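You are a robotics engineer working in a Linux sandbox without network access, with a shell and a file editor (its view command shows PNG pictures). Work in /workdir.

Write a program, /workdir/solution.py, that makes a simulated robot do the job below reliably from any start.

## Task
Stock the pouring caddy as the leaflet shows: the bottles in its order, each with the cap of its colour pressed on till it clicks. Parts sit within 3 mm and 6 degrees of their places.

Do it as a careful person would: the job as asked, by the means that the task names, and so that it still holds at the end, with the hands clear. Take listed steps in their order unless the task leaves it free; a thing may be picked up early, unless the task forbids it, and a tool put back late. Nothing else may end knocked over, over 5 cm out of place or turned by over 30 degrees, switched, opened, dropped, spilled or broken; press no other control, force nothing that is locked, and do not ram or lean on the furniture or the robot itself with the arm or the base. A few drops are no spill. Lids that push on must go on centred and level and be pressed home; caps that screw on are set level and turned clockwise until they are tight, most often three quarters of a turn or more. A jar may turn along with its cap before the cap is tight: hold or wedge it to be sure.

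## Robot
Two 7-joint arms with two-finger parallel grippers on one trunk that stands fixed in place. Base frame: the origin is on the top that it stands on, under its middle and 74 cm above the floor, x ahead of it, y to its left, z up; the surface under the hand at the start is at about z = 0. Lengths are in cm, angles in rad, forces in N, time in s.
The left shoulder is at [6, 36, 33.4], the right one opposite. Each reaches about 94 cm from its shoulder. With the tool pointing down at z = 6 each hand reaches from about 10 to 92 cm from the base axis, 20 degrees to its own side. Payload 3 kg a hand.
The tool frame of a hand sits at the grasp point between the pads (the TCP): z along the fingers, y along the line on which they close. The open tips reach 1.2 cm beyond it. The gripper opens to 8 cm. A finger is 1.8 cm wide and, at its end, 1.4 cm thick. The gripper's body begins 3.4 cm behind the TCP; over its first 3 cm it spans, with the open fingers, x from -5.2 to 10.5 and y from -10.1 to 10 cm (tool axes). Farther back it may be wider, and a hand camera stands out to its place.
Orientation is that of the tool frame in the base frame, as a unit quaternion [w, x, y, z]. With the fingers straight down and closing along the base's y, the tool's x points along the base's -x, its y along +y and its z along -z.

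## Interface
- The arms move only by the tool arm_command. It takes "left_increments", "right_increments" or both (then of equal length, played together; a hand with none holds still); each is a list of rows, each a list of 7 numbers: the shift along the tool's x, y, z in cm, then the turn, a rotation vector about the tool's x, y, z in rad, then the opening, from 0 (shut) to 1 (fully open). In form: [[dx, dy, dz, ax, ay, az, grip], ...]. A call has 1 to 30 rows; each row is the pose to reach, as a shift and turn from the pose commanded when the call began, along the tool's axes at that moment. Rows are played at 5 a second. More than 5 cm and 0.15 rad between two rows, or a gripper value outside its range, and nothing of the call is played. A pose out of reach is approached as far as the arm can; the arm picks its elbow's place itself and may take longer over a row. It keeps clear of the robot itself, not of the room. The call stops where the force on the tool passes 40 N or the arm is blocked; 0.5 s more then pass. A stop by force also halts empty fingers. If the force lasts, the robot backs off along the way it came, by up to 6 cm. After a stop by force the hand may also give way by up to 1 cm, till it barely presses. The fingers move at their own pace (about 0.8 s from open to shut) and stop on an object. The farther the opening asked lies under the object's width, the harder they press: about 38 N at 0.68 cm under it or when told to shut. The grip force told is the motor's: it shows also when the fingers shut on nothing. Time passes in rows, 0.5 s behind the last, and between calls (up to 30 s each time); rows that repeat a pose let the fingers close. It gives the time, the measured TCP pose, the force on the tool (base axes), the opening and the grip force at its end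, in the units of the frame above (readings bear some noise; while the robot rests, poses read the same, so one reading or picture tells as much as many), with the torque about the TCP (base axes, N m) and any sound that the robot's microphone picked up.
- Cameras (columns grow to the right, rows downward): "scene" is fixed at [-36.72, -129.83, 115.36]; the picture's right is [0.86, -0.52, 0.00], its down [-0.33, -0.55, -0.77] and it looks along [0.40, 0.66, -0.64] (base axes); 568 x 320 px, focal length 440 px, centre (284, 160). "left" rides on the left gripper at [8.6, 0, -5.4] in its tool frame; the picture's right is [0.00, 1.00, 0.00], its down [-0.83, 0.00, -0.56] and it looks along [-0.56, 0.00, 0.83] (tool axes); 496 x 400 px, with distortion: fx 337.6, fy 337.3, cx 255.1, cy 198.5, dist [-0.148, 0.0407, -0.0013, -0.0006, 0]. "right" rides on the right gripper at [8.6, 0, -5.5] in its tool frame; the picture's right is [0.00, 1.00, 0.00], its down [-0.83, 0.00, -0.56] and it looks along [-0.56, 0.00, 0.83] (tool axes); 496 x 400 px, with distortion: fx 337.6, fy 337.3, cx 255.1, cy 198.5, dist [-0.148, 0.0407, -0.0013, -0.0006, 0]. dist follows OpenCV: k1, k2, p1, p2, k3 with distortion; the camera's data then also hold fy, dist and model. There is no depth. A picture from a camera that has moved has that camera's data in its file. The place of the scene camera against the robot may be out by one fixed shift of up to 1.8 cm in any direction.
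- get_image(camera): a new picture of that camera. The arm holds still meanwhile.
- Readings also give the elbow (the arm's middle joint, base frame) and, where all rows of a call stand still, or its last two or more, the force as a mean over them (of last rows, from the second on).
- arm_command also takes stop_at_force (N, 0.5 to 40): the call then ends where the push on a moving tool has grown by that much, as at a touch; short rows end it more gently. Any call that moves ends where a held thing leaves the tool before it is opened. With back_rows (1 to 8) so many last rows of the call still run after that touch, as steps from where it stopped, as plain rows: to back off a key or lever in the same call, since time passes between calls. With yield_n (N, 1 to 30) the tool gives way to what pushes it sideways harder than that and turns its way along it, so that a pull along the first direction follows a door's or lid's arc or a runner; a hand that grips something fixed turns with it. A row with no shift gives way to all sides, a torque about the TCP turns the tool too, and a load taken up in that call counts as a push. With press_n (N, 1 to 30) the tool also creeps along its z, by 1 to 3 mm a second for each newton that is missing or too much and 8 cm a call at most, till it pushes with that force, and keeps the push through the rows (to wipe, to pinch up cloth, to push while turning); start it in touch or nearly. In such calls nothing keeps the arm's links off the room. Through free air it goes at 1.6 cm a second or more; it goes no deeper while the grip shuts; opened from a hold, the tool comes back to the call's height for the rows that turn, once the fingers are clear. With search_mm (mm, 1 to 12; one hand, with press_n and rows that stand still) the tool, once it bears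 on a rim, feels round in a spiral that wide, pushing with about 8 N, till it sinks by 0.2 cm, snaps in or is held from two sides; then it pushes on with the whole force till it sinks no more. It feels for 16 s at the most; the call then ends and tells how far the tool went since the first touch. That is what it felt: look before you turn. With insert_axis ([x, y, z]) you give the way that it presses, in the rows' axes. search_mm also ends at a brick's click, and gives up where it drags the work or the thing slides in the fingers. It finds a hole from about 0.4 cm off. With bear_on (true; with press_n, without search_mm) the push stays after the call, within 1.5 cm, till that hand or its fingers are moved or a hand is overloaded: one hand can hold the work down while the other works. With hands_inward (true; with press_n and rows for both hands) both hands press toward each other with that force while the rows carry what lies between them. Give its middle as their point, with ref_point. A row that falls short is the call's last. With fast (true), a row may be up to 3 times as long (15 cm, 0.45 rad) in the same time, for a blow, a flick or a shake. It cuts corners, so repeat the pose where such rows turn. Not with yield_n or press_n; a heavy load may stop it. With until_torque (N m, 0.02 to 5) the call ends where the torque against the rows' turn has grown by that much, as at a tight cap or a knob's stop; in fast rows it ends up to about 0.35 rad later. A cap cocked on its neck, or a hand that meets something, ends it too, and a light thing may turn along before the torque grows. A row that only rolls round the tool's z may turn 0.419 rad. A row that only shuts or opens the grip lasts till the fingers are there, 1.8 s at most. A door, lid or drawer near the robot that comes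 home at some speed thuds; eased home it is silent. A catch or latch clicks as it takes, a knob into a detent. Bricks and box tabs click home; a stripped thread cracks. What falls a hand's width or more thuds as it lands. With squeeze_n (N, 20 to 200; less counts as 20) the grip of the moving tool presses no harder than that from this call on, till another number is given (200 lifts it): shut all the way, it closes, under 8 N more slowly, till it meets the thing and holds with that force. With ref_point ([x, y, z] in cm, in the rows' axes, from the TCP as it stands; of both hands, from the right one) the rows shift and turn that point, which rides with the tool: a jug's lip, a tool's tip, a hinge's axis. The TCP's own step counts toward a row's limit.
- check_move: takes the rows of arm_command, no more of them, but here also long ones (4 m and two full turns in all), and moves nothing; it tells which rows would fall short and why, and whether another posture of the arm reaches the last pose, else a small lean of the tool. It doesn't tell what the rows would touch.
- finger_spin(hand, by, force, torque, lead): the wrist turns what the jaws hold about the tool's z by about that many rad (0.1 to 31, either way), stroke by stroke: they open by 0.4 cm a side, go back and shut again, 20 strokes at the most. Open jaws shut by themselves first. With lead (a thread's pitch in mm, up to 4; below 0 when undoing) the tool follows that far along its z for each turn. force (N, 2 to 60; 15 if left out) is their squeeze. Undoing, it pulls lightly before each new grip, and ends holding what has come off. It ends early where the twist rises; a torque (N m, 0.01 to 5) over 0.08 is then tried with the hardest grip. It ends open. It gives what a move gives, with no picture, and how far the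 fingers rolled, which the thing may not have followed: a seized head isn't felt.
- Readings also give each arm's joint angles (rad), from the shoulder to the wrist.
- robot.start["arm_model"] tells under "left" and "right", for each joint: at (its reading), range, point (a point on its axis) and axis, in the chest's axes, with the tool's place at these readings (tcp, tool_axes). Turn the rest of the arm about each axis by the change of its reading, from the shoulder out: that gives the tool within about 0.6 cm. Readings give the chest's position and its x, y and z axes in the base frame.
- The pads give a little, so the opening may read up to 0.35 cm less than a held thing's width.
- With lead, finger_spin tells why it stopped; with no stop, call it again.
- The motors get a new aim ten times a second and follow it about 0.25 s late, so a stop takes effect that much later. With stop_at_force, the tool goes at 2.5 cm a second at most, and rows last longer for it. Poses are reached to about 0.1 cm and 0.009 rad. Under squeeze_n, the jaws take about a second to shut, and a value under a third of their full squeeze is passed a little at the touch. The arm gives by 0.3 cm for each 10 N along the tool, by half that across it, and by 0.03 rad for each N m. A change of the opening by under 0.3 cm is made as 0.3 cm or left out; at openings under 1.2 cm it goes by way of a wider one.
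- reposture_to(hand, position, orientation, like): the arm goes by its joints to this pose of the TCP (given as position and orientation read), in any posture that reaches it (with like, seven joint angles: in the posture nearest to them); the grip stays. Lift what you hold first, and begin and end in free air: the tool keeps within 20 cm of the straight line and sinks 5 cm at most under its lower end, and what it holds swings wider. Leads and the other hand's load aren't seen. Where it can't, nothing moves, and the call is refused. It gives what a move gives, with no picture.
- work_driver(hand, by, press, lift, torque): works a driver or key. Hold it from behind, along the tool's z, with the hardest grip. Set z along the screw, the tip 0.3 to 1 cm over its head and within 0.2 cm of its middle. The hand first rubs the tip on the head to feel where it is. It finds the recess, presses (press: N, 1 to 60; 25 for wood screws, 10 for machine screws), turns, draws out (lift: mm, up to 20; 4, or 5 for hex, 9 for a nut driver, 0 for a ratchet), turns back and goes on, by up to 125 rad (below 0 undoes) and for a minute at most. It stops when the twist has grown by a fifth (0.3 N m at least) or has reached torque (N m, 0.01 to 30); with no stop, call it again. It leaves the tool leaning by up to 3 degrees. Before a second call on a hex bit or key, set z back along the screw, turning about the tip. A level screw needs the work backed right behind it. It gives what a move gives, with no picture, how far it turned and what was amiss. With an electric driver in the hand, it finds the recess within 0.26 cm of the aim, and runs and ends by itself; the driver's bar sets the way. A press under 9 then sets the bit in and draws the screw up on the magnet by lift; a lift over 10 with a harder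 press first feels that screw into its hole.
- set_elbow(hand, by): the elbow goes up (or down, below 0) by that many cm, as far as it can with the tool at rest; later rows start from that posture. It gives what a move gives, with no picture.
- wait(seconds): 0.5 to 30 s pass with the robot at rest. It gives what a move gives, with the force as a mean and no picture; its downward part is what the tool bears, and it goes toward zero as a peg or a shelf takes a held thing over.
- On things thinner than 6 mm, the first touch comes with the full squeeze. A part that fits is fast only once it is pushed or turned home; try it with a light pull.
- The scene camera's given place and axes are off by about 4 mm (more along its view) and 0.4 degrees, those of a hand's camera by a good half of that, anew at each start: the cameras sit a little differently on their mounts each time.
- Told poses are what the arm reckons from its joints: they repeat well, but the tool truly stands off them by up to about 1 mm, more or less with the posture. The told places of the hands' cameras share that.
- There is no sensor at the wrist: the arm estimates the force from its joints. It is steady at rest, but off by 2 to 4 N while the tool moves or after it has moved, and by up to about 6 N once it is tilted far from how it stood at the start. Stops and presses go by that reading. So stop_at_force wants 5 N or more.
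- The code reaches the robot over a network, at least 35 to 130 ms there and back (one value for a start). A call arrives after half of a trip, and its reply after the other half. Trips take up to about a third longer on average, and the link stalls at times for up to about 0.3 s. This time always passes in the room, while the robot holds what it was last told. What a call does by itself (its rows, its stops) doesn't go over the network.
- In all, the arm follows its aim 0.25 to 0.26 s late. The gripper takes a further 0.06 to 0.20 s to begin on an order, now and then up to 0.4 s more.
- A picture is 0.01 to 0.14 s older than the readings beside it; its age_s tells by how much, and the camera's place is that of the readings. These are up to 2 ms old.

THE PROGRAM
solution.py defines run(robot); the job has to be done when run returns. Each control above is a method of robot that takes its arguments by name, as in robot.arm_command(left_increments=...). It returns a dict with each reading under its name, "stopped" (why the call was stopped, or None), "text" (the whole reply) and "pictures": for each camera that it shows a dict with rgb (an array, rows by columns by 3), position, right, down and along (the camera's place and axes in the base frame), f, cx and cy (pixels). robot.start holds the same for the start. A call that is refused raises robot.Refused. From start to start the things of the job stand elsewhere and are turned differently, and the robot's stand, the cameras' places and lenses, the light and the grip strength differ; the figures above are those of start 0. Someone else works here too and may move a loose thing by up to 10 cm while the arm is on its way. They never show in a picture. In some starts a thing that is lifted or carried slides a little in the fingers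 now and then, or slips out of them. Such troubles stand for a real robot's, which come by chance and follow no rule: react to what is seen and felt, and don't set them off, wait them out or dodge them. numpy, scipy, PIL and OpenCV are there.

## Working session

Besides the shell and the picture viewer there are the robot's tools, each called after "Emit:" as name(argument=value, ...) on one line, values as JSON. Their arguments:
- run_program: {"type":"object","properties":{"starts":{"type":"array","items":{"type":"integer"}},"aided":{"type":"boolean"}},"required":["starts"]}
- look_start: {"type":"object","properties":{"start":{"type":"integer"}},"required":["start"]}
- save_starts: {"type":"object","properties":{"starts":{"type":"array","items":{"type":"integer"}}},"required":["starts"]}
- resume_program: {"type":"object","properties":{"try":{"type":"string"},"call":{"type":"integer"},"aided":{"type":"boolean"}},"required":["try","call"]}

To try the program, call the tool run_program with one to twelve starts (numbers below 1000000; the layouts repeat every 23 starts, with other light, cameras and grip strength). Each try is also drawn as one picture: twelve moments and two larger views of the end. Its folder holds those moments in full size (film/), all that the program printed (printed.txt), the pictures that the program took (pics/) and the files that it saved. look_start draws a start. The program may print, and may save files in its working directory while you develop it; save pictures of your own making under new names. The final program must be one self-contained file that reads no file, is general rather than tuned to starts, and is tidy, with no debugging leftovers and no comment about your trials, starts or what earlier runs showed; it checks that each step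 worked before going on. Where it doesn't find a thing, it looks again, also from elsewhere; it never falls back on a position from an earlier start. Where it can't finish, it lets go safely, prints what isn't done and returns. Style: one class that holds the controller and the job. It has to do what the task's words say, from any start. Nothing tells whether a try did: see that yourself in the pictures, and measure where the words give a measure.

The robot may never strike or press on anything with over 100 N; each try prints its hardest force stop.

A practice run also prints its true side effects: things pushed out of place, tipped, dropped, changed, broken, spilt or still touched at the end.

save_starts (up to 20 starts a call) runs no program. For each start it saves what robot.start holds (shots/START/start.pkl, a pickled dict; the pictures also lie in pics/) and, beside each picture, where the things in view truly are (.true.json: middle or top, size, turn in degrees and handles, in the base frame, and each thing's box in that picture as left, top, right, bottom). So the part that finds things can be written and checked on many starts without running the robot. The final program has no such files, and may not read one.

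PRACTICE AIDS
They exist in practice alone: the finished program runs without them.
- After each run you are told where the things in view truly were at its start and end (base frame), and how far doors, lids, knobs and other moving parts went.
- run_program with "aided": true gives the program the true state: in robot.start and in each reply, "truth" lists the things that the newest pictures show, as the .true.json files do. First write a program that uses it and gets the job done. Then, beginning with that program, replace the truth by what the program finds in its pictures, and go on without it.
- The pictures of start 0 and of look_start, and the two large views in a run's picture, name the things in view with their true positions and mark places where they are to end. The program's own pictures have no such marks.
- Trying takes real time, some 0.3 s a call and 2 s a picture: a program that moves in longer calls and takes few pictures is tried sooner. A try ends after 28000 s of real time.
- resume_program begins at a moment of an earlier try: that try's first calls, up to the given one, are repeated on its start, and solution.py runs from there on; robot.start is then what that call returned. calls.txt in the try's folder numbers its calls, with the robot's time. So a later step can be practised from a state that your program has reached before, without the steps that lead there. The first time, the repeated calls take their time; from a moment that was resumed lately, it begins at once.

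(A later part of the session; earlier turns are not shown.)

View /workdir/pics/e0.png

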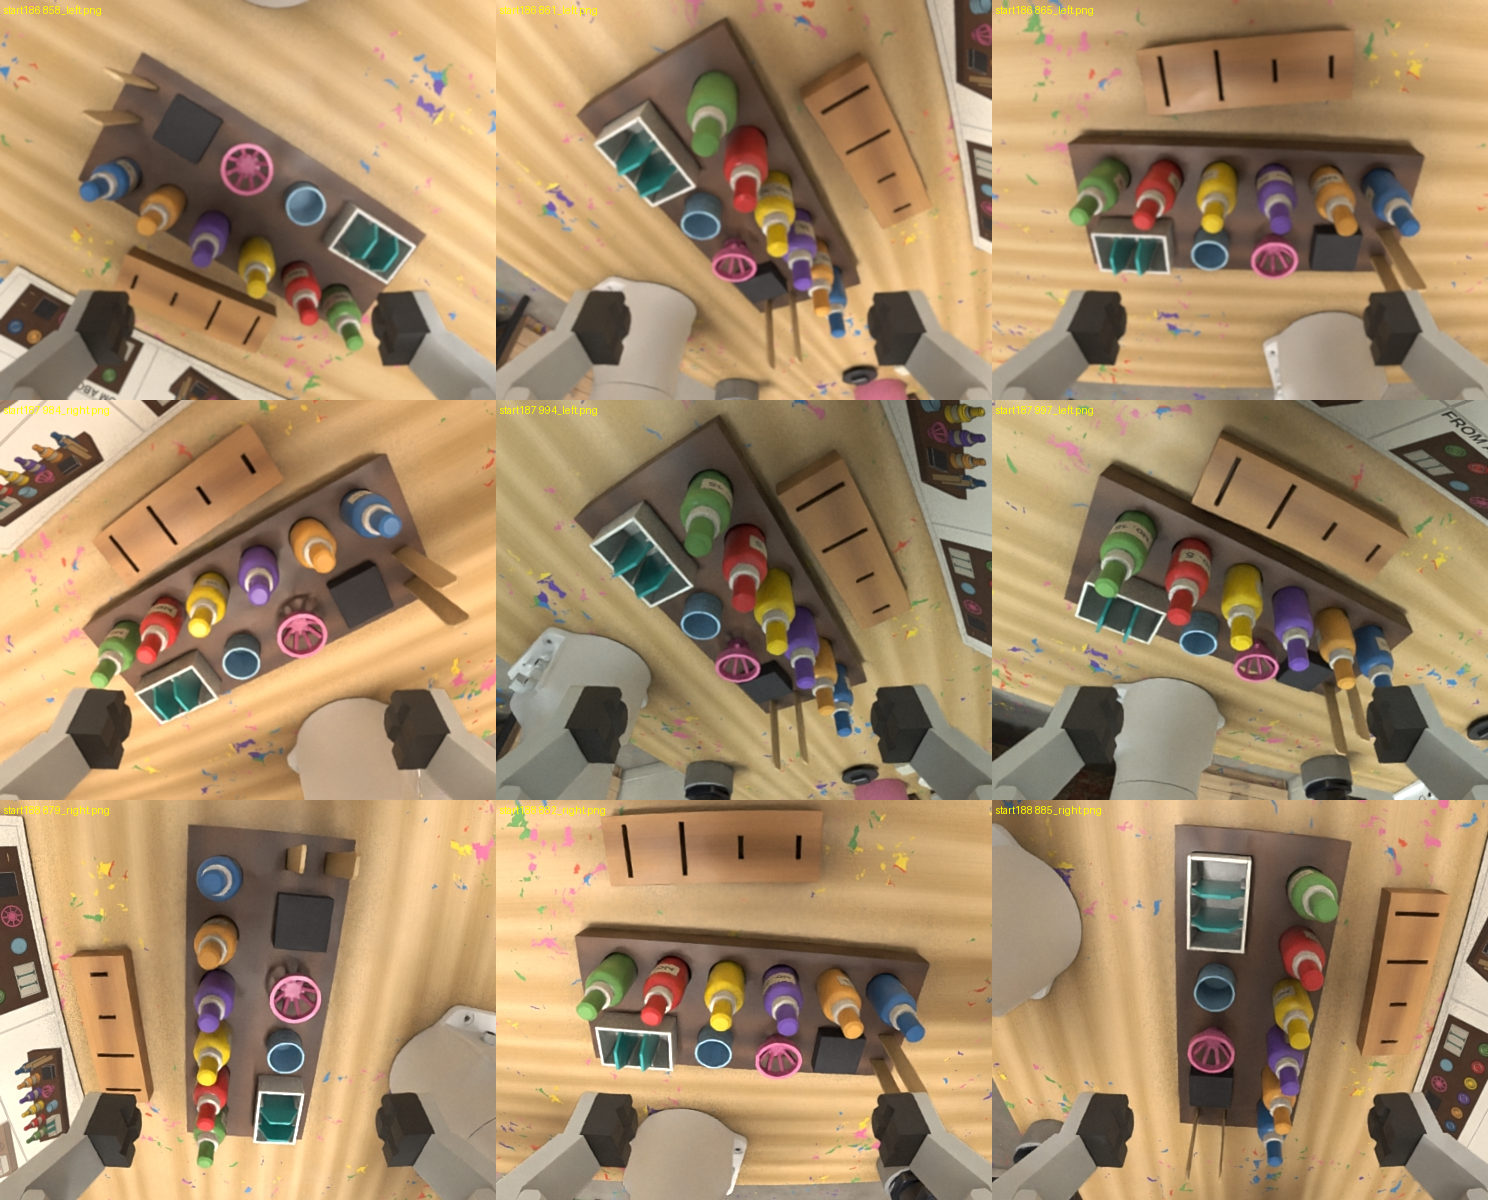

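View /workdir/pics/e1.png

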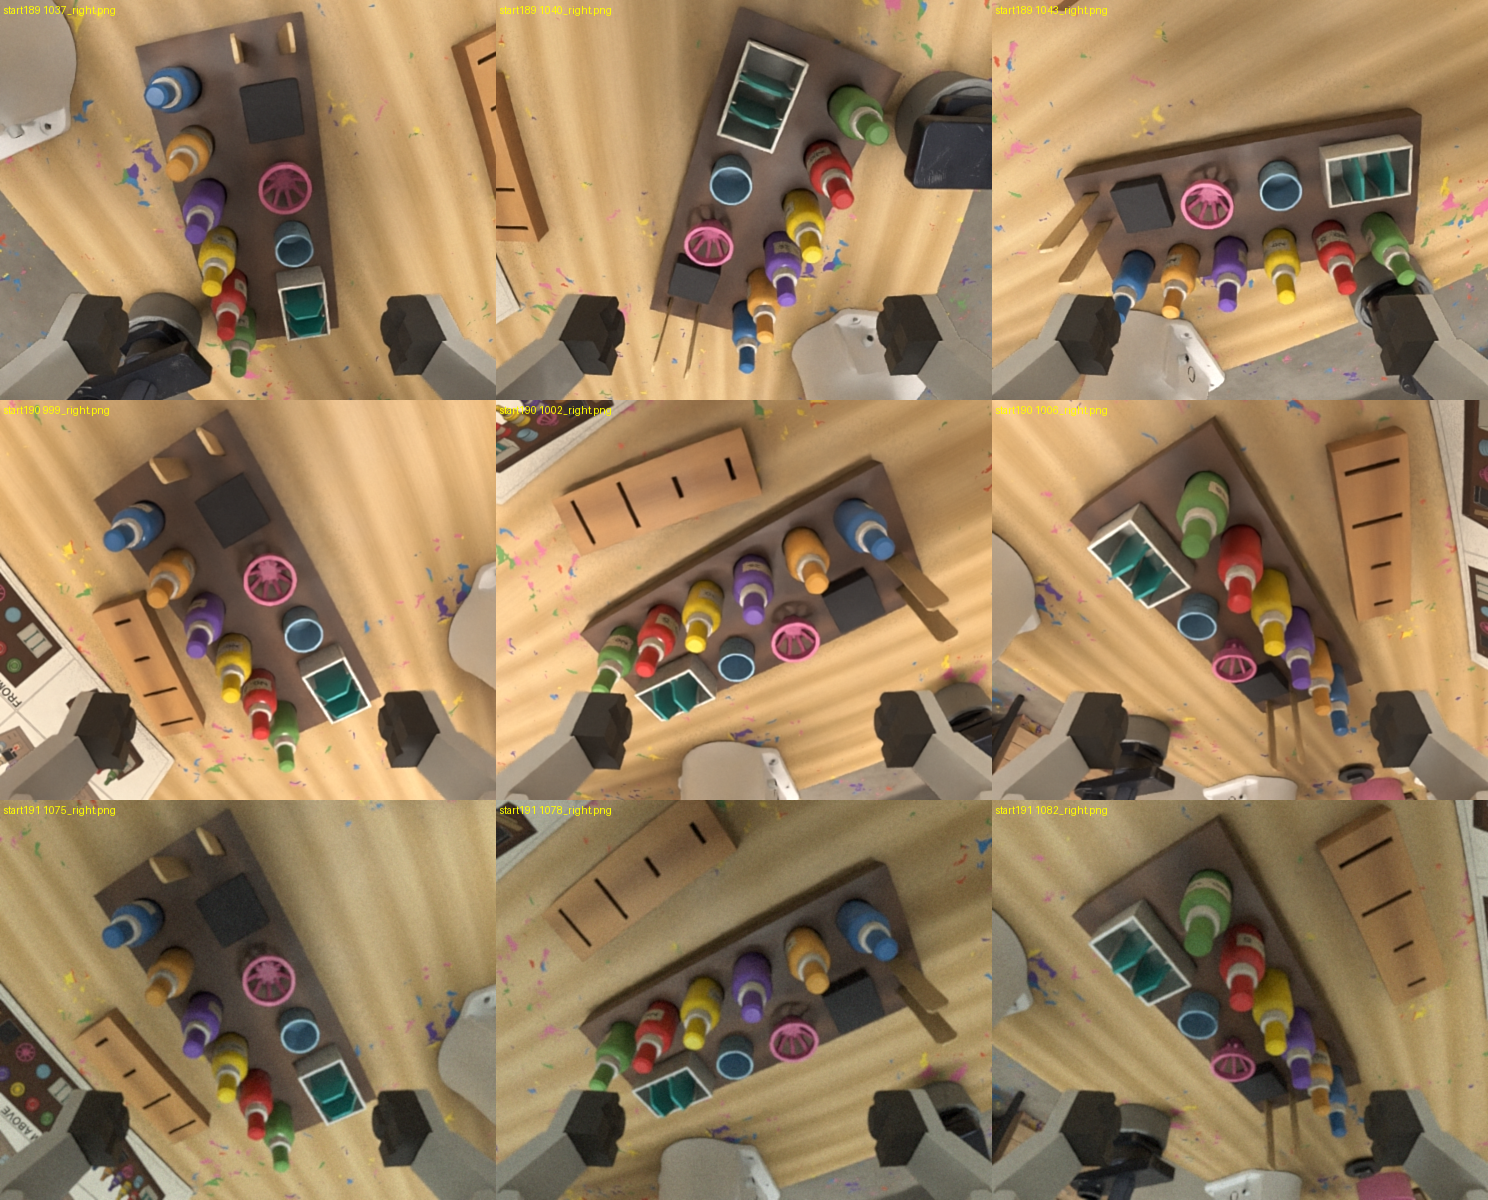

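View /workdir/pics/e2.png

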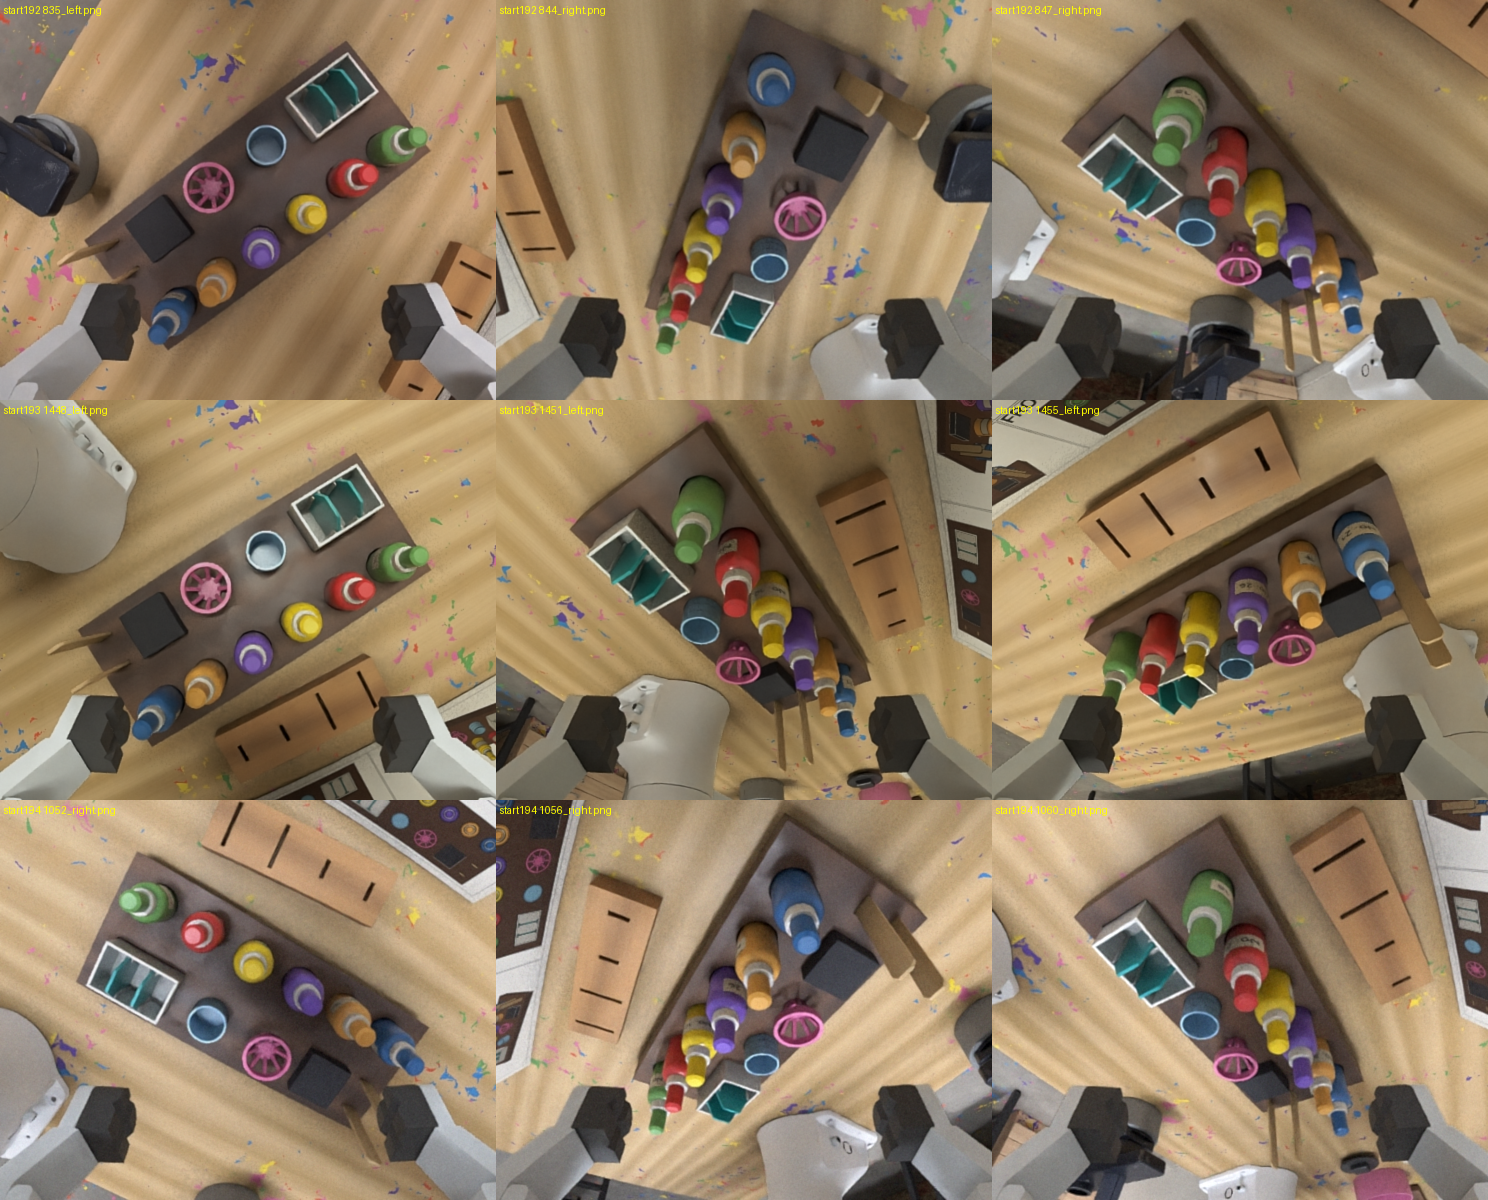

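View /workdir/pics/e3.png

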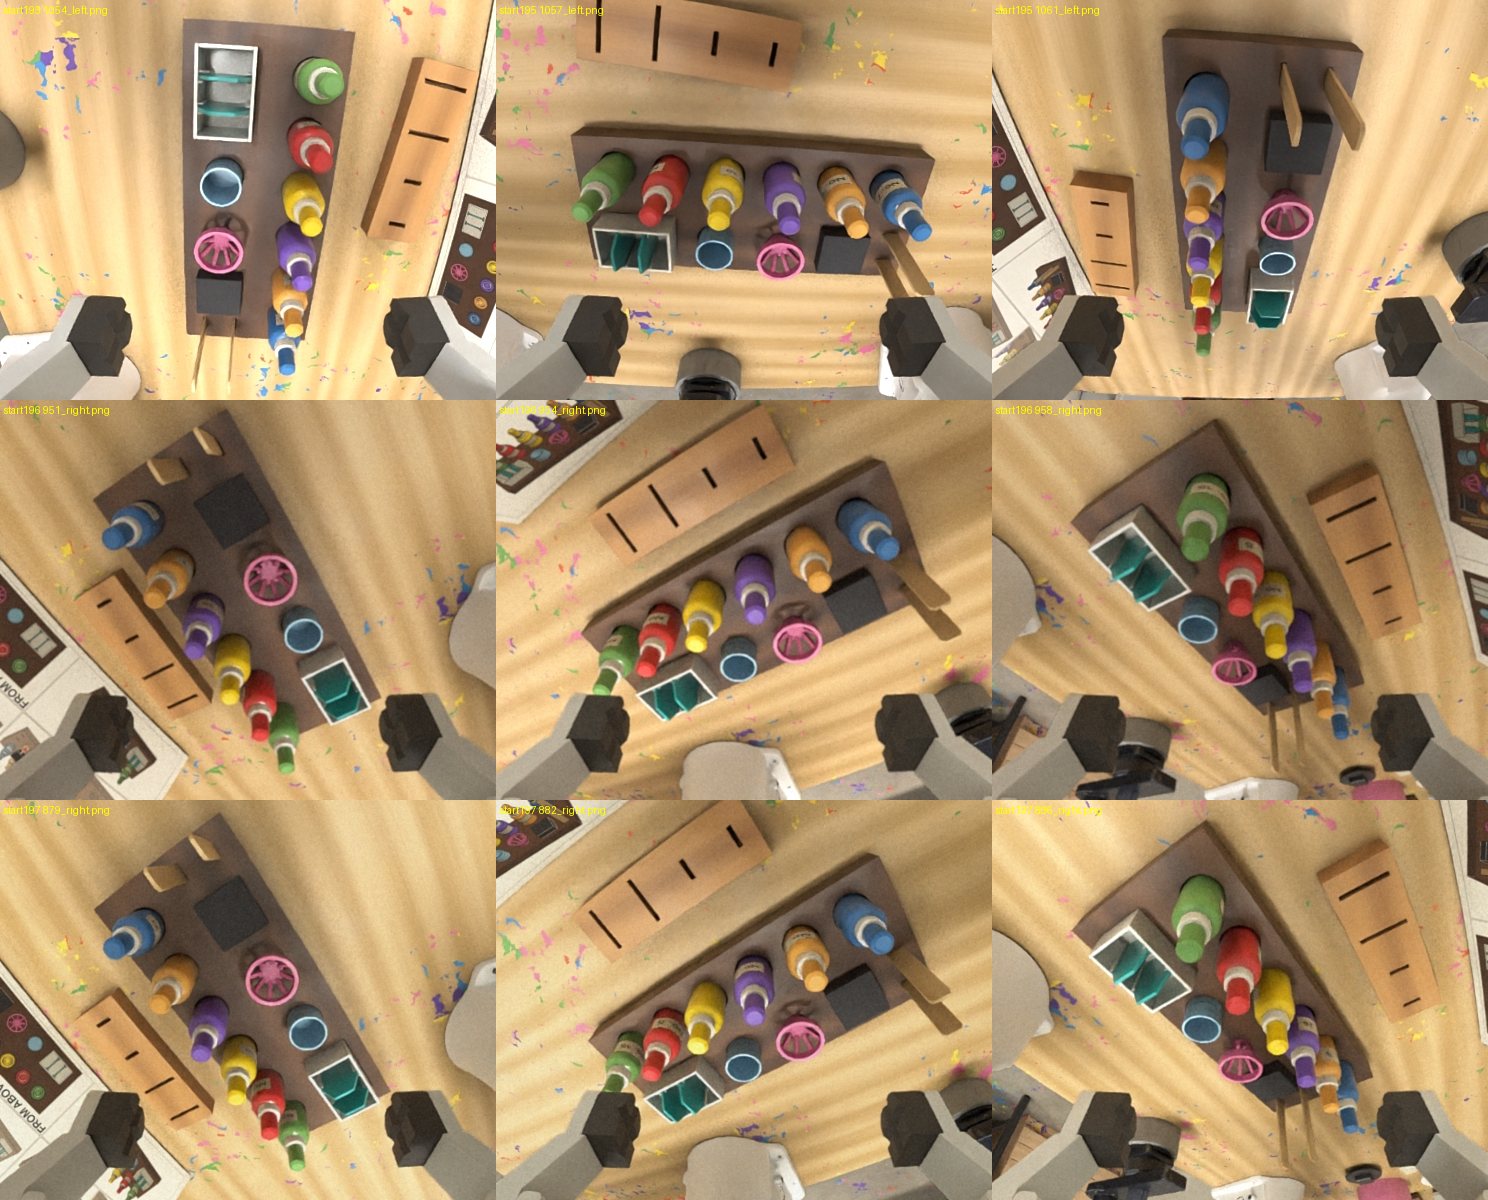

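```bash
cd /workdir && grep -n -i "click" solution.py; grep -n -E "open\(|pickle|truth|import |np\.load|imread|imwrite|sleep" solution.py; cmp solution.py runs/039_start186/solution.py && echo same
```

```text
1938:        """Presses the cap in the fingers down, ever harder, until it clicks."""
1944:            raise Setback(f"the {cap} has not clicked")
2120:        """Checks that all that has been put in the caddy is still in its seat; a cap has been checked by its click."""
7:import itertools
8:from collections import defaultdict, namedtuple
9:from contextlib import suppress
10:from dataclasses import dataclass, field, replace
11:from functools import cached_property, lru_cache
13:import cv2
14:import numpy as np
15:from scipy import ndimage
16:from scipy.spatial.transform import Rotation
same
```

Emit:
run_program(starts=[198,199,200,201,202,203,204,205,206,207,208], aided=false)

```text
start 198: the program ran to its end; ended at 1468 s after 975 calls; force stops 0; side effects: none; picture: runs/040_start198/film.png
truly, at the start (base frame, cm): pouring caddy middle [30.9, -17.8, 2.1], turned -86.0 degrees; red paint bottle middle [18.0, 10.2, 4.9], turned -119.0 degrees; orange paint bottle middle [22.7, 24.0, 4.9], turned -51.0 degrees; yellow paint bottle middle [46.4, 29.6, 4.9], turned -26.0 degrees; blue paint bottle middle [37.5, 31.4, 4.9], turned 19.0 degrees; purple paint bottle middle [56.0, 20.0, 4.9], turned -93.0 degrees; split cup middle [32.3, -42.6, 2.5], turned 121.0 degrees; cup divider middle [48.0, 1.6, 3.8], turned -101.0 degrees; paint stirrer middle [46.1, -8.1, 6.3], turned -11.0 degrees; cup divider middle [47.0, -3.3, 3.8], turned -101.0 degrees; paint stirrer middle [45.2, -13.0, 6.3], turned -11.0 degrees; measuring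 cup middle [46.8, -50.9, 2.4], turned 117.0 degrees; flower strainer middle [52.9, -43.0, 2.7], turned -136.0 degrees; small black canvas middle [28.9, -54.5, 0.9], turned -156.0 degrees; red spout cap middle [21.7, -45.1, 0.9], turned -8.0 degrees; orange spout cap middle [18.5, -13.5, 0.9], turned 136.0 degrees
truly, at the end (base frame, cm): pouring caddy middle [30.8, -17.8, 2.1], turned -86.0 degrees; red paint bottle middle [34.5, -9.4, 6.0], turned 140.0 degrees; orange paint bottle middle [35.5, -25.6, 6.0], turned -60.0 degrees; yellow paint bottle middle [34.7, -14.8, 6.0], turned -97.0 degrees; green paint bottle middle [34.1, -4.1, 6.0], turned -176.0 degrees; blue paint bottle middle [35.9, -30.9, 6.0], turned 38.0 degrees; purple paint bottle middle [35.1, -20.2, 6.0], turned -82.0 degrees; split cup middle [26.5, -6.3, 3.6], turned -86.0 degrees; cup divider middle [26.7, -7.6, 4.8], turned -86.0 degrees; paint stirrer middle [30.2, -33.4, 6.9], turned -86.0 degrees; cup divider middle [26.5, -5.0, 4.8], turned 94.0 degrees; paint stirrer middle [26.6, -33.7, 6.9], turned -87.0 degrees; measuring cup middle [27.2, -14.5, 3.5], turned -73.0 degrees; flower strainer middle [27.7, -21.2, 3.8], turned -56.0 degrees; small black canvas middle [28.1, -28.0, 4.0], turned -176.0 degrees; red spout cap middle [34.5, -9.4, 10.3], turned -64.0 degrees
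purple bottle: the purple bottle is not in the fingers
yellow cap: the yellow cap is no longer where it was
birch stirrer: the birch stirrer does not go in

start 199: the program ran to its end; ended at 1379 s after 908 calls; force stops 1, the hardest at 40 N; side effects: none; picture: runs/040_start199/film.png
truly, at the start (base frame, cm): pouring caddy middle [31.1, -9.8, 2.1], turned -90.0 degrees; red paint bottle middle [24.4, 22.9, 4.9], turned 96.0 degrees; orange paint bottle middle [58.7, 12.4, 4.9], turned 171.0 degrees; yellow paint bottle middle [53.7, 18.8, 4.9], turned 106.0 degrees; green paint bottle middle [15.6, -9.1, 4.9], turned 126.0 degrees; blue paint bottle middle [16.2, 5.2, 4.9], turned -129.0 degrees; purple paint bottle middle [19.3, 17.3, 4.9], turned 80.0 degrees; split cup middle [17.2, -53.5, 2.5], turned 27.0 degrees; cup divider middle [45.0, -1.1, 3.8], turned -89.0 degrees; paint stirrer middle [45.2, -10.9, 6.3], turned 1.0 degrees; cup divider middle [45.1, -6.1, 3.8], turned -89.0 degrees; paint stirrer middle [45.3, -15.9, 6.3], turned 1.0 degrees; measuring cup middle [13.4, -22.1, 2.4], turned 51.0 degrees; flower strainer middle [24.3, -43.1, 2.7], turned -122.0 degrees; small black canvas middle [43.7, -35.4, 0.9], turned -112.0 degrees; red spout cap middle [46.8, -47.2, 0.9], turned -130.0 degrees
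truly, at the end (base frame, cm): pouring caddy middle [31.1, -10.0, 2.1], turned -90.0 degrees; red paint bottle middle [35.4, -1.9, 6.0], turned 20.0 degrees; orange paint bottle middle [35.2, -18.2, 6.0], turned 126.0 degrees; yellow paint bottle middle [35.3, -7.3, 6.0], turned 60.0 degrees; green paint bottle middle [35.5, 3.4, 6.0], turned 169.0 degrees; blue paint bottle middle [35.2, -23.5, 6.0], turned -164.0 degrees; purple paint bottle middle [35.4, -12.8, 6.0], turned 80.0 degrees; split cup middle [27.9, 1.8, 3.6], turned -91.0 degrees; cup divider middle [27.9, 0.5, 4.8], turned 89.0 degrees; paint stirrer middle [29.5, -25.5, 6.9], turned -90.0 degrees; cup divider middle [27.9, 3.2, 4.8], turned 89.0 degrees; paint stirrer middle [25.8, -25.5, 6.9], turned -90.0 degrees; measuring cup middle [27.8, -6.4, 3.5], turned -114.0 degrees; flower strainer middle [27.7, -13.2, 3.8], turned -3.0 degrees; small black canvas middle [27.6, -19.9, 4.0], turned -90.0 degrees; red spout cap middle [35.4, -1.9, 10.3], turned -94.0 degrees
blue cap: stopped in row 5 (left hand): the force on the tool changed by as much as was asked; the commanded pose now lies on the row's line, as far along as the tool got
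blue cap: stopped in row 12 (right hand): the force on the tool passed its limit at 40 N (the readings are from after the stop); the commanded pose is now the measured one
blue cap: the blue cap does not go in
blue cap: the blue cap does not go in
blue cap: the blue cap does not go in
white split cup: stopped in row 4 (right hand): the force on the tool changed by as much as was asked; the commanded pose now lies on the row's line, as far along as the tool got
white split cup: stopped in row 3 (right hand): the force on the tool changed by as much as was asked; the commanded pose now lies on the row's line, as far along as the tool got
white split cup: stopped in row 4 (right hand): the force on the tool changed by as much as was asked; the commanded pose now lies on the row's line, as far along as the tool got
white split cup: stopped in row 3 (right hand): the force on the tool changed by as much as was asked; the commanded pose now lies on the row's line, as far along as the tool got

start 200: the program ran to its end; ended at 1388 s after 930 calls; force stops 0; side effects: none; picture: runs/040_start200/film.png
truly, at the start (base frame, cm): pouring caddy middle [31.6, -2.2, 2.1], turned -89.0 degrees; red paint bottle middle [18.5, 14.3, 4.9], turned -104.0 degrees; orange paint bottle middle [44.0, 16.2, 4.9], turned -33.0 degrees; yellow paint bottle middle [22.0, 34.3, 4.9], turned -106.0 degrees; blue paint bottle middle [5.0, 14.4, 4.9], turned -9.0 degrees; purple paint bottle middle [36.9, 33.5, 4.9], turned -49.0 degrees; split cup middle [41.2, -31.4, 2.5], turned 148.0 degrees; cup divider middle [44.7, 5.6, 3.8], turned -92.0 degrees; paint stirrer middle [44.3, -4.2, 6.3], turned -2.0 degrees; cup divider middle [44.5, 0.6, 3.8], turned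 -92.0 degrees; paint stirrer middle [44.1, -9.2, 6.3], turned -2.0 degrees; measuring cup middle [17.0, -24.8, 2.4], turned -146.0 degrees; small black canvas middle [43.2, -44.9, 0.9], turned 164.0 degrees; red spout cap middle [24.8, -33.2, 0.9], turned -2.0 degrees; orange spout cap middle [33.1, -32.6, 0.9], turned -159.0 degrees; yellow spout cap middle [25.0, -26.2, 0.9], turned -160.0 degrees
truly, at the end (base frame, cm): pouring caddy middle [31.6, -2.2, 2.1], turned -89.0 degrees; red paint bottle middle [35.5, 6.0, 6.0], turned -147.0 degrees; orange paint bottle middle [35.9, -10.2, 6.0], turned -46.0 degrees; yellow paint bottle middle [35.7, 0.6, 6.0], turned -149.0 degrees; green paint bottle middle [35.5, 11.4, 6.0], turned -138.0 degrees; blue paint bottle middle [36.0, -15.5, 6.0], turned 112.0 degrees; purple paint bottle middle [35.8, -4.7, 6.0], turned -153.0 degrees; split cup middle [27.8, 9.5, 3.6], turned 91.0 degrees; cup divider middle [27.8, 8.1, 4.8], turned 91.0 degrees; paint stirrer middle [30.4, -17.7, 6.9], turned -88.0 degrees; cup divider middle [27.8, 10.8, 4.8], turned 91.0 degrees; paint stirrer middle [26.7, -17.8, 6.9], turned -89.0 degrees; measuring cup middle [28.1, 1.4, 3.5], turned 64.0 degrees; flower strainer middle [28.2, -5.4, 3.8], turned 166.0 degrees; small black canvas middle [28.5, -12.3, 4.0], turned 1.0 degrees; red spout cap middle [35.5, 6.0, 10.3], turned -6.0 degrees
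green cap: the green cap is no longer where it was
birch stirrer: the birch stirrer does not go in

start 201: the program ran to its end; ended at 1545 s after 982 calls; force stops 1, the hardest at 40 N; side effects: none; picture: runs/040_start201/film.png
truly, at the start (base frame, cm): pouring caddy middle [31.0, 27.0, 2.1], turned -90.0 degrees; red paint bottle middle [18.5, 30.0, 4.9], turned 134.0 degrees; orange paint bottle middle [29.1, 51.7, 4.9], turned -88.0 degrees; yellow paint bottle middle [17.4, 21.5, 4.9], turned 62.0 degrees; green paint bottle middle [49.9, 40.4, 4.9], turned -65.0 degrees; blue paint bottle middle [43.8, 45.3, 4.9], turned -2.0 degrees; purple paint bottle middle [39.0, 55.0, 4.9], turned 104.0 degrees; split cup middle [35.8, 0.8, 2.5], turned -162.0 degrees; cup divider middle [44.5, 34.1, 3.8], turned -86.0 degrees; paint stirrer middle [45.1, 24.3, 6.3], turned 4.0 degrees; cup divider middle [44.8, 29.1, 3.8], turned -86.0 degrees; paint stirrer middle [45.5, 19.3, 6.3], turned 4.0 degrees; measuring cup middle [5.6, 13.3, 2.4], turned 53.0 degrees; flower strainer middle [58.6, -4.4, 2.7], turned -141.0 degrees; small black canvas middle [34.3, -10.6, 0.9], turned -41.0 degrees; red spout cap middle [13.2, 5.1, 0.9], turned 11.0 degrees
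truly, at the end (base frame, cm): pouring caddy middle [31.0, 27.0, 2.1], turned -90.0 degrees; red paint bottle middle [35.1, 35.1, 6.0], turned 73.0 degrees; orange paint bottle middle [35.1, 18.9, 6.0], turned -102.0 degrees; yellow paint bottle middle [35.2, 29.8, 6.0], turned 16.0 degrees; green paint bottle middle [35.1, 40.4, 6.0], turned -34.0 degrees; blue paint bottle middle [35.1, 13.5, 6.0], turned -77.0 degrees; purple paint bottle middle [35.1, 24.3, 6.0], turned 90.0 degrees; split cup middle [27.7, 38.7, 3.6], turned 90.0 degrees; cup divider middle [27.6, 37.4, 4.8], turned 91.0 degrees; paint stirrer middle [29.4, 11.5, 6.9], turned 90.0 degrees; cup divider middle [27.7, 40.0, 4.8], turned -90.0 degrees; paint stirrer middle [26.0, 11.5, 6.9], turned 90.0 degrees; measuring cup middle [27.6, 30.6, 3.5], turned -115.0 degrees; flower strainer middle [27.6, 23.7, 3.8], turned -79.0 degrees; small black canvas middle [27.6, 17.0, 4.0], turned -180.0 degrees; red spout cap middle [35.1, 35.1, 10.3], turned -18.0 degrees
yellow cap: the yellow cap is no longer where it was

start 202: the program ran to its end; ended at 1312 s after 876 calls; force stops 0; side effects: none; picture: runs/040_start202/film.png
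truly, at the start (base frame, cm): pouring caddy middle [30.5, 5.5, 2.1], turned -90.0 degrees; red paint bottle middle [15.6, 4.8, 4.9], turned -17.0 degrees; orange paint bottle middle [36.3, 33.3, 4.9], turned 166.0 degrees; yellow paint bottle middle [29.4, 44.2, 4.9], turned 145.0 degrees; green paint bottle middle [51.9, 40.2, 4.9], turned -67.0 degrees; blue paint bottle middle [13.3, 22.0, 4.9], turned -53.0 degrees; purple paint bottle middle [45.8, 32.9, 4.9], turned -38.0 degrees; split cup middle [43.0, -34.5, 2.5], turned -101.0 degrees; cup divider middle [43.8, 17.6, 3.8], turned -83.0 degrees; paint stirrer middle [45.1, 7.9, 6.3], turned 7.0 degrees; cup divider middle [44.5, 12.6, 3.8], turned -83.0 degrees; paint stirrer middle [45.7, 2.9, 6.3], turned 7.0 degrees; measuring cup middle [11.6, -18.0, 2.4], turned 122.0 degrees; flower strainer middle [44.7, -11.1, 2.7], turned 133.0 degrees; small black canvas middle [50.2, -22.1, 0.9], turned 73.0 degrees; red spout cap middle [37.7, -27.2, 0.9], turned -102.0 degrees
truly, at the end (base frame, cm): pouring caddy middle [30.5, 5.4, 2.1], turned -90.0 degrees; red paint bottle middle [34.6, 13.6, 6.0], turned -62.0 degrees; orange paint bottle middle [34.7, -2.6, 6.0], turned 90.0 degrees; yellow paint bottle middle [34.7, 8.1, 6.0], turned 101.0 degrees; green paint bottle middle [34.6, 18.9, 6.0], turned -111.0 degrees; blue paint bottle middle [34.7, -8.0, 6.0], turned -67.0 degrees; purple paint bottle middle [34.6, 2.8, 6.0], turned -97.0 degrees; split cup middle [27.0, 17.2, 3.6], turned 90.0 degrees; cup divider middle [27.0, 15.9, 4.8], turned -90.0 degrees; paint stirrer middle [29.0, -10.0, 6.9], turned -90.0 degrees; cup divider middle [27.0, 18.5, 4.8], turned 90.0 degrees; paint stirrer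 middle [25.3, -10.1, 6.9], turned -90.0 degrees; measuring cup middle [27.1, 9.1, 3.5], turned -133.0 degrees; flower strainer middle [27.0, 2.2, 3.8], turned 149.0 degrees; small black canvas middle [27.2, -4.6, 4.0], turned 90.0 degrees; red spout cap middle [34.6, 13.6, 10.3], turned -82.0 degrees
purple cap: the purple cap is not in the fingers
white split cup: the white split cup is not in the fingers

start 203: the program ran to its end; ended at 1358 s after 882 calls; force stops 0; side effects: none; picture: runs/040_start203/film.png
truly, at the start (base frame, cm): pouring caddy middle [30.6, 16.7, 2.1], turned -89.0 degrees; red paint bottle middle [26.2, 54.4, 4.9], turned 59.0 degrees; orange paint bottle middle [49.7, 35.3, 4.9], turned 133.0 degrees; yellow paint bottle middle [50.5, 56.0, 4.9], turned -158.0 degrees; green paint bottle middle [36.9, 49.9, 4.9], turned -14.0 degrees; blue paint bottle middle [41.3, 39.4, 4.9], turned 139.0 degrees; purple paint bottle middle [17.9, 20.0, 4.9], turned 70.0 degrees; split cup middle [57.5, -11.9, 2.5], turned -122.0 degrees; cup divider middle [43.1, 29.1, 3.8], turned -87.0 degrees; paint stirrer middle [43.6, 19.3, 6.3], turned 3.0 degrees; cup divider middle [43.4, 24.1, 3.8], turned -87.0 degrees; paint stirrer middle [43.8, 14.3, 6.3], turned 3.0 degrees; measuring cup middle [23.1, -8.3, 2.4], turned 178.0 degrees; flower strainer middle [36.9, -12.2, 2.7], turned 58.0 degrees; small black canvas middle [15.8, -24.8, 0.9], turned -113.0 degrees; red spout cap middle [8.7, -4.4, 0.9], turned 2.0 degrees
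truly, at the end (base frame, cm): pouring caddy middle [30.6, 16.7, 2.1], turned -89.0 degrees; red paint bottle middle [34.6, 24.8, 6.0], turned 30.0 degrees; orange paint bottle middle [34.9, 8.7, 6.0], turned 90.0 degrees; yellow paint bottle middle [34.6, 19.4, 6.0], turned 98.0 degrees; green paint bottle middle [34.5, 30.2, 6.0], turned -28.0 degrees; blue paint bottle middle [35.0, 3.2, 6.0], turned 65.0 degrees; purple paint bottle middle [34.8, 14.0, 6.0], turned 11.0 degrees; split cup middle [27.0, 28.4, 3.6], turned -89.0 degrees; cup divider middle [27.1, 27.2, 4.8], turned 91.0 degrees; paint stirrer middle [29.3, 1.2, 6.9], turned 91.0 degrees; cup divider middle [27.0, 29.7, 4.8], turned -89.0 degrees; paint stirrer middle [25.6, 1.1, 6.9], turned 91.0 degrees; measuring cup middle [27.2, 20.2, 3.5], turned -16.0 degrees; flower strainer middle [27.2, 13.4, 3.8], turned -16.0 degrees; small black canvas middle [27.4, 6.6, 4.0], turned 1.0 degrees; red spout cap middle [34.6, 24.8, 10.3], turned -36.0 degrees
orange cap: the orange cap is no longer where it was
black canvas: the black canvas does not go in
sky measuring cup: the sky measuring cup is no longer where it was
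birch stirrer: the birch stirrer does not go in

start 204: the program ran to its end; ended at 1826 s after 1195 calls; force stops 0; side effects: none; picture: runs/040_start204/film.png
truly, at the start (base frame, cm): pouring caddy middle [31.0, 7.0, 2.1], turned -90.0 degrees; red paint bottle middle [27.1, 33.3, 4.9], turned -56.0 degrees; orange paint bottle middle [52.1, 40.9, 4.9], turned -131.0 degrees; yellow paint bottle middle [43.8, 47.6, 4.9], turned -106.0 degrees; green paint bottle middle [35.3, 32.9, 4.9], turned -104.0 degrees; blue paint bottle middle [29.5, 40.1, 4.9], turned -178.0 degrees; purple paint bottle middle [9.9, 7.2, 4.9], turned -112.0 degrees; split cup middle [35.2, -24.2, 2.5], turned -117.0 degrees; cup divider middle [44.0, 14.5, 3.8], turned -90.0 degrees; paint stirrer middle [44.0, 4.7, 6.3], turned 0.0 degrees; cup divider middle [44.0, 9.5, 3.8], turned -90.0 degrees; paint stirrer middle [44.0, -0.3, 6.3], turned 0.0 degrees; measuring cup middle [56.4, -21.6, 2.4], turned -110.0 degrees; flower strainer middle [45.8, -24.0, 2.7], turned -37.0 degrees; small black canvas middle [57.9, -30.5, 0.9], turned -2.0 degrees; red spout cap middle [30.6, -16.0, 0.9], turned -148.0 degrees
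truly, at the end (base frame, cm): pouring caddy middle [31.0, 7.0, 2.1], turned -90.0 degrees; red paint bottle middle [35.1, 15.1, 6.0], turned -41.0 degrees; orange paint bottle middle [35.1, -1.1, 6.0], turned 169.0 degrees; yellow paint bottle middle [35.1, 9.7, 6.0], turned -151.0 degrees; green paint bottle middle [35.1, 20.4, 6.0], turned -74.0 degrees; blue paint bottle middle [35.1, -6.5, 6.0], turned 92.0 degrees; purple paint bottle middle [35.1, 4.4, 6.0], turned 112.0 degrees; split cup middle [27.5, 18.7, 3.6], turned 91.0 degrees; cup divider middle [27.5, 17.4, 4.8], turned -89.0 degrees; paint stirrer middle [29.4, -8.5, 6.9], turned 91.0 degrees; cup divider middle [27.5, 20.0, 4.8], turned -89.0 degrees; paint stirrer middle [25.8, -8.5, 6.9], turned 90.0 degrees; measuring cup middle [27.6, 10.5, 3.5], turned -81.0 degrees; flower strainer middle [27.6, 3.7, 3.8], turned 8.0 degrees; small black canvas middle [27.5, -3.1, 4.0], turned 90.0 degrees; red spout cap middle [35.1, 15.1, 10.3], turned -23.0 degrees
birch stirrer: the birch stirrer has shifted

start 205: the program ran to its end; ended at 1261 s after 861 calls; force stops 0; side effects: none; picture: runs/040_start205/film.png
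truly, at the start (base frame, cm): pouring caddy middle [31.0, 42.0, 2.1], turned -90.0 degrees; red paint bottle middle [16.1, 45.1, 4.9], turned -36.0 degrees; orange paint bottle middle [44.1, 59.1, 4.9], turned 119.0 degrees; yellow paint bottle middle [55.7, 69.8, 4.9], turned -142.0 degrees; green paint bottle middle [38.6, 67.9, 4.9], turned -122.0 degrees; purple paint bottle middle [22.9, 69.9, 4.9], turned 97.0 degrees; split cup middle [35.9, 18.5, 2.5], turned -85.0 degrees; cup divider middle [45.0, 44.9, 3.8], turned -89.0 degrees; paint stirrer middle [45.2, 35.1, 6.3], turned 1.0 degrees; cup divider middle [45.1, 39.9, 3.8], turned -89.0 degrees; paint stirrer middle [45.3, 30.1, 6.3], turned 1.0 degrees; measuring cup middle [7.5, 20.2, 2.4], turned -127.0 degrees; flower strainer middle [56.1, 13.5, 2.7], turned 0.0 degrees; small black canvas middle [17.6, 6.1, 0.9], turned -82.0 degrees; red spout cap middle [41.8, 20.1, 0.9], turned 94.0 degrees; orange spout cap middle [45.7, -0.1, 0.9], turned 156.0 degrees
truly, at the end (base frame, cm): pouring caddy middle [31.0, 42.0, 2.1], turned -90.0 degrees; red paint bottle middle [35.1, 50.1, 6.0], turned -95.0 degrees; orange paint bottle middle [35.1, 33.8, 6.0], turned 105.0 degrees; yellow paint bottle middle [35.1, 44.7, 6.0], turned 98.0 degrees; green paint bottle middle [35.1, 55.5, 6.0], turned -152.0 degrees; blue paint bottle middle [35.1, 28.5, 6.0], turned 89.0 degrees; purple paint bottle middle [35.1, 39.3, 6.0], turned 25.0 degrees; split cup middle [27.6, 53.9, 3.6], turned 90.0 degrees; cup divider middle [27.5, 52.6, 4.8], turned -90.0 degrees; paint stirrer middle [29.4, 26.5, 6.9], turned 90.0 degrees; cup divider middle [27.5, 55.2, 4.8], turned -90.0 degrees; paint stirrer middle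 [25.8, 26.6, 6.9], turned 90.0 degrees; measuring cup middle [27.6, 45.5, 3.5], turned 55.0 degrees; flower strainer middle [27.6, 38.8, 3.8], turned -75.0 degrees; small black canvas middle [27.6, 32.0, 4.0], turned -90.0 degrees; red spout cap middle [35.1, 50.1, 10.3], turned 22.0 degrees
purple bottle: the purple bottle is not in the fingers

start 206: the program ran to its end; ended at 1481 s after 980 calls; force stops 0; side effects: none; picture: runs/040_start206/film.png
truly, at the start (base frame, cm): pouring caddy middle [31.0, 47.0, 2.1], turned -90.0 degrees; red paint bottle middle [20.4, 48.0, 4.9], turned 1.0 degrees; orange paint bottle middle [41.5, 70.9, 4.9], turned 34.0 degrees; yellow paint bottle middle [10.0, 81.4, 4.9], turned 109.0 degrees; green paint bottle middle [27.5, 76.7, 4.9], turned -146.0 degrees; blue paint bottle middle [11.1, 68.8, 4.9], turned -119.0 degrees; purple paint bottle middle [40.6, 81.1, 4.9], turned 49.0 degrees; split cup middle [30.9, 13.2, 2.5], turned 29.0 degrees; cup divider middle [44.6, 55.7, 3.8], turned -77.0 degrees; paint stirrer middle [46.9, 46.2, 6.3], turned 13.0 degrees; cup divider middle [45.8, 50.8, 3.8], turned -77.0 degrees; paint stirrer middle [48.1, 41.3, 6.3], turned 13.0 degrees; measuring cup middle [18.2, 26.1, 2.4], turned -141.0 degrees; flower strainer middle [44.2, 7.4, 2.7], turned -12.0 degrees; small black canvas middle [47.1, 30.5, 0.9], turned 33.0 degrees; orange spout cap middle [38.1, 19.9, 0.9], turned -179.0 degrees
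truly, at the end (base frame, cm): pouring caddy middle [30.9, 47.0, 2.1], turned -90.0 degrees; red paint bottle middle [35.1, 55.2, 6.0], turned -74.0 degrees; orange paint bottle middle [35.1, 39.0, 6.0], turned 19.0 degrees; yellow paint bottle middle [35.0, 49.7, 6.0], turned 79.0 degrees; green paint bottle middle [35.1, 60.5, 6.0], turned -131.0 degrees; blue paint bottle middle [35.1, 33.6, 6.0], turned 106.0 degrees; purple paint bottle middle [35.1, 44.4, 6.0], turned 64.0 degrees; split cup middle [27.5, 58.8, 3.6], turned 91.0 degrees; cup divider middle [27.5, 57.6, 4.8], turned -89.0 degrees; paint stirrer middle [29.4, 31.6, 6.9], turned -90.0 degrees; cup divider middle [27.5, 60.1, 4.8], turned -89.0 degrees; paint stirrer middle [25.8, 31.5, 6.9], turned 90.0 degrees; measuring cup middle [27.5, 50.6, 3.5], turned 99.0 degrees; flower strainer middle [27.5, 43.8, 3.8], turned -90.0 degrees; small black canvas middle [27.6, 37.1, 4.0], turned -180.0 degrees; red spout cap middle [35.1, 55.2, 10.3], turned -38.0 degrees
pink strainer: the pink strainer is not in the fingers
pink strainer: the pink strainer is not in the fingers

start 207: the program ran to its end; ended at 1403 s after 903 calls; force stops 0; side effects: none; picture: runs/040_start207/film.png
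truly, at the start (base frame, cm): pouring caddy middle [30.7, -13.7, 2.1], turned -90.0 degrees; red paint bottle middle [39.9, 11.0, 4.9], turned 43.0 degrees; orange paint bottle middle [15.9, 25.6, 4.9], turned 33.0 degrees; yellow paint bottle middle [11.2, -7.7, 4.9], turned 166.0 degrees; green paint bottle middle [23.1, 21.8, 4.9], turned -37.0 degrees; blue paint bottle middle [50.0, 13.9, 4.9], turned -147.0 degrees; purple paint bottle middle [46.5, 5.3, 4.9], turned -58.0 degrees; split cup middle [36.5, -40.5, 2.5], turned -97.0 degrees; cup divider middle [46.3, -6.3, 3.8], turned -92.0 degrees; paint stirrer middle [46.0, -16.1, 6.3], turned -2.0 degrees; cup divider middle [46.2, -11.3, 3.8], turned -92.0 degrees; paint stirrer middle [45.9, -21.1, 6.3], turned -2.0 degrees; measuring cup middle [22.9, -36.1, 2.4], turned 179.0 degrees; flower strainer middle [36.5, -51.3, 2.7], turned 116.0 degrees; small black canvas middle [49.7, -40.7, 0.9], turned 44.0 degrees; red spout cap middle [17.6, -36.5, 0.9], turned -107.0 degrees
truly, at the end (base frame, cm): pouring caddy middle [30.8, -13.6, 2.1], turned -91.0 degrees; red paint bottle middle [35.0, -5.6, 6.0], turned 72.0 degrees; orange paint bottle middle [34.8, -21.8, 6.0], turned 62.0 degrees; yellow paint bottle middle [35.0, -10.9, 6.0], turned -75.0 degrees; green paint bottle middle [35.0, -0.1, 6.0], turned -53.0 degrees; blue paint bottle middle [34.9, -27.1, 6.0], turned -177.0 degrees; purple paint bottle middle [34.9, -16.3, 6.0], turned -73.0 degrees; split cup middle [27.5, -1.8, 3.6], turned -91.0 degrees; cup divider middle [27.5, -3.1, 4.8], turned -91.0 degrees; paint stirrer middle [29.0, -29.0, 6.9], turned -91.0 degrees; cup divider middle [27.5, -0.5, 4.8], turned -91.0 degrees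; paint stirrer middle [25.4, -29.1, 6.9], turned -91.0 degrees; measuring cup middle [27.5, -10.0, 3.5], turned -89.0 degrees; flower strainer middle [27.4, -16.8, 3.8], turned -169.0 degrees; small black canvas middle [27.2, -23.6, 4.0], turned 0.0 degrees; red spout cap middle [35.0, -5.6, 10.3], turned 37.0 degrees

start 208: the program ran to its end; ended at 1483 s after 920 calls; force stops 0; side effects: none; picture: runs/040_start208/film.png
truly, at the start (base frame, cm): pouring caddy middle [30.9, -0.4, 2.1], turned -91.0 degrees; red paint bottle middle [47.4, 25.4, 4.9], turned 62.0 degrees; orange paint bottle middle [44.5, 37.0, 4.9], turned -86.0 degrees; yellow paint bottle middle [11.4, 12.5, 4.9], turned 120.0 degrees; green paint bottle middle [30.8, 23.0, 4.9], turned 165.0 degrees; blue paint bottle middle [11.7, -0.3, 4.9], turned 122.0 degrees; purple paint bottle middle [48.2, 14.3, 4.9], turned 165.0 degrees; split cup middle [32.2, -25.5, 2.5], turned -130.0 degrees; cup divider middle [45.0, 7.4, 3.8], turned -76.0 degrees; paint stirrer middle [47.4, -2.1, 6.3], turned 14.0 degrees; cup divider middle [46.3, 2.5, 3.8], turned -76.0 degrees; paint stirrer middle [48.7, -7.0, 6.3], turned 14.0 degrees; measuring cup middle [31.4, -34.3, 2.4], turned 84.0 degrees; flower strainer middle [19.8, -43.1, 2.7], turned -74.0 degrees; small black canvas middle [41.7, -24.7, 0.9], turned -90.0 degrees; red spout cap middle [37.6, -49.0, 0.9], turned -101.0 degrees
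truly, at the end (base frame, cm): pouring caddy middle [30.9, -0.4, 2.1], turned -91.0 degrees; red paint bottle middle [35.2, 7.6, 6.0], turned 79.0 degrees; orange paint bottle middle [35.0, -8.6, 6.0], turned -177.0 degrees; yellow paint bottle middle [35.2, 2.3, 6.0], turned 104.0 degrees; green paint bottle middle [35.4, 12.9, 6.0], turned 149.0 degrees; blue paint bottle middle [34.9, -13.9, 6.0], turned -150.0 degrees; purple paint bottle middle [35.0, -3.1, 6.0], turned 164.0 degrees; split cup middle [27.7, 11.4, 3.6], turned 89.0 degrees; cup divider middle [27.6, 10.1, 4.8], turned -91.0 degrees; paint stirrer middle [29.1, -15.9, 6.9], turned -91.0 degrees; cup divider middle [27.7, 12.7, 4.8], turned -91.0 degrees; paint stirrer middle [25.4, -15.9, 6.9], turned -91.0 degrees; measuring cup middle [27.6, 3.2, 3.5], turned -171.0 degrees; flower strainer middle [27.5, -3.5, 3.8], turned 90.0 degrees; small black canvas middle [27.3, -10.4, 4.0], turned 89.0 degrees; red spout cap middle [35.2, 7.6, 10.3], turned 32.0 degrees
red bottle: the red bottle is not in the fingers
green cap: the green cap is not in the fingers
teal divider: the teal divider is not in the fingers
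```

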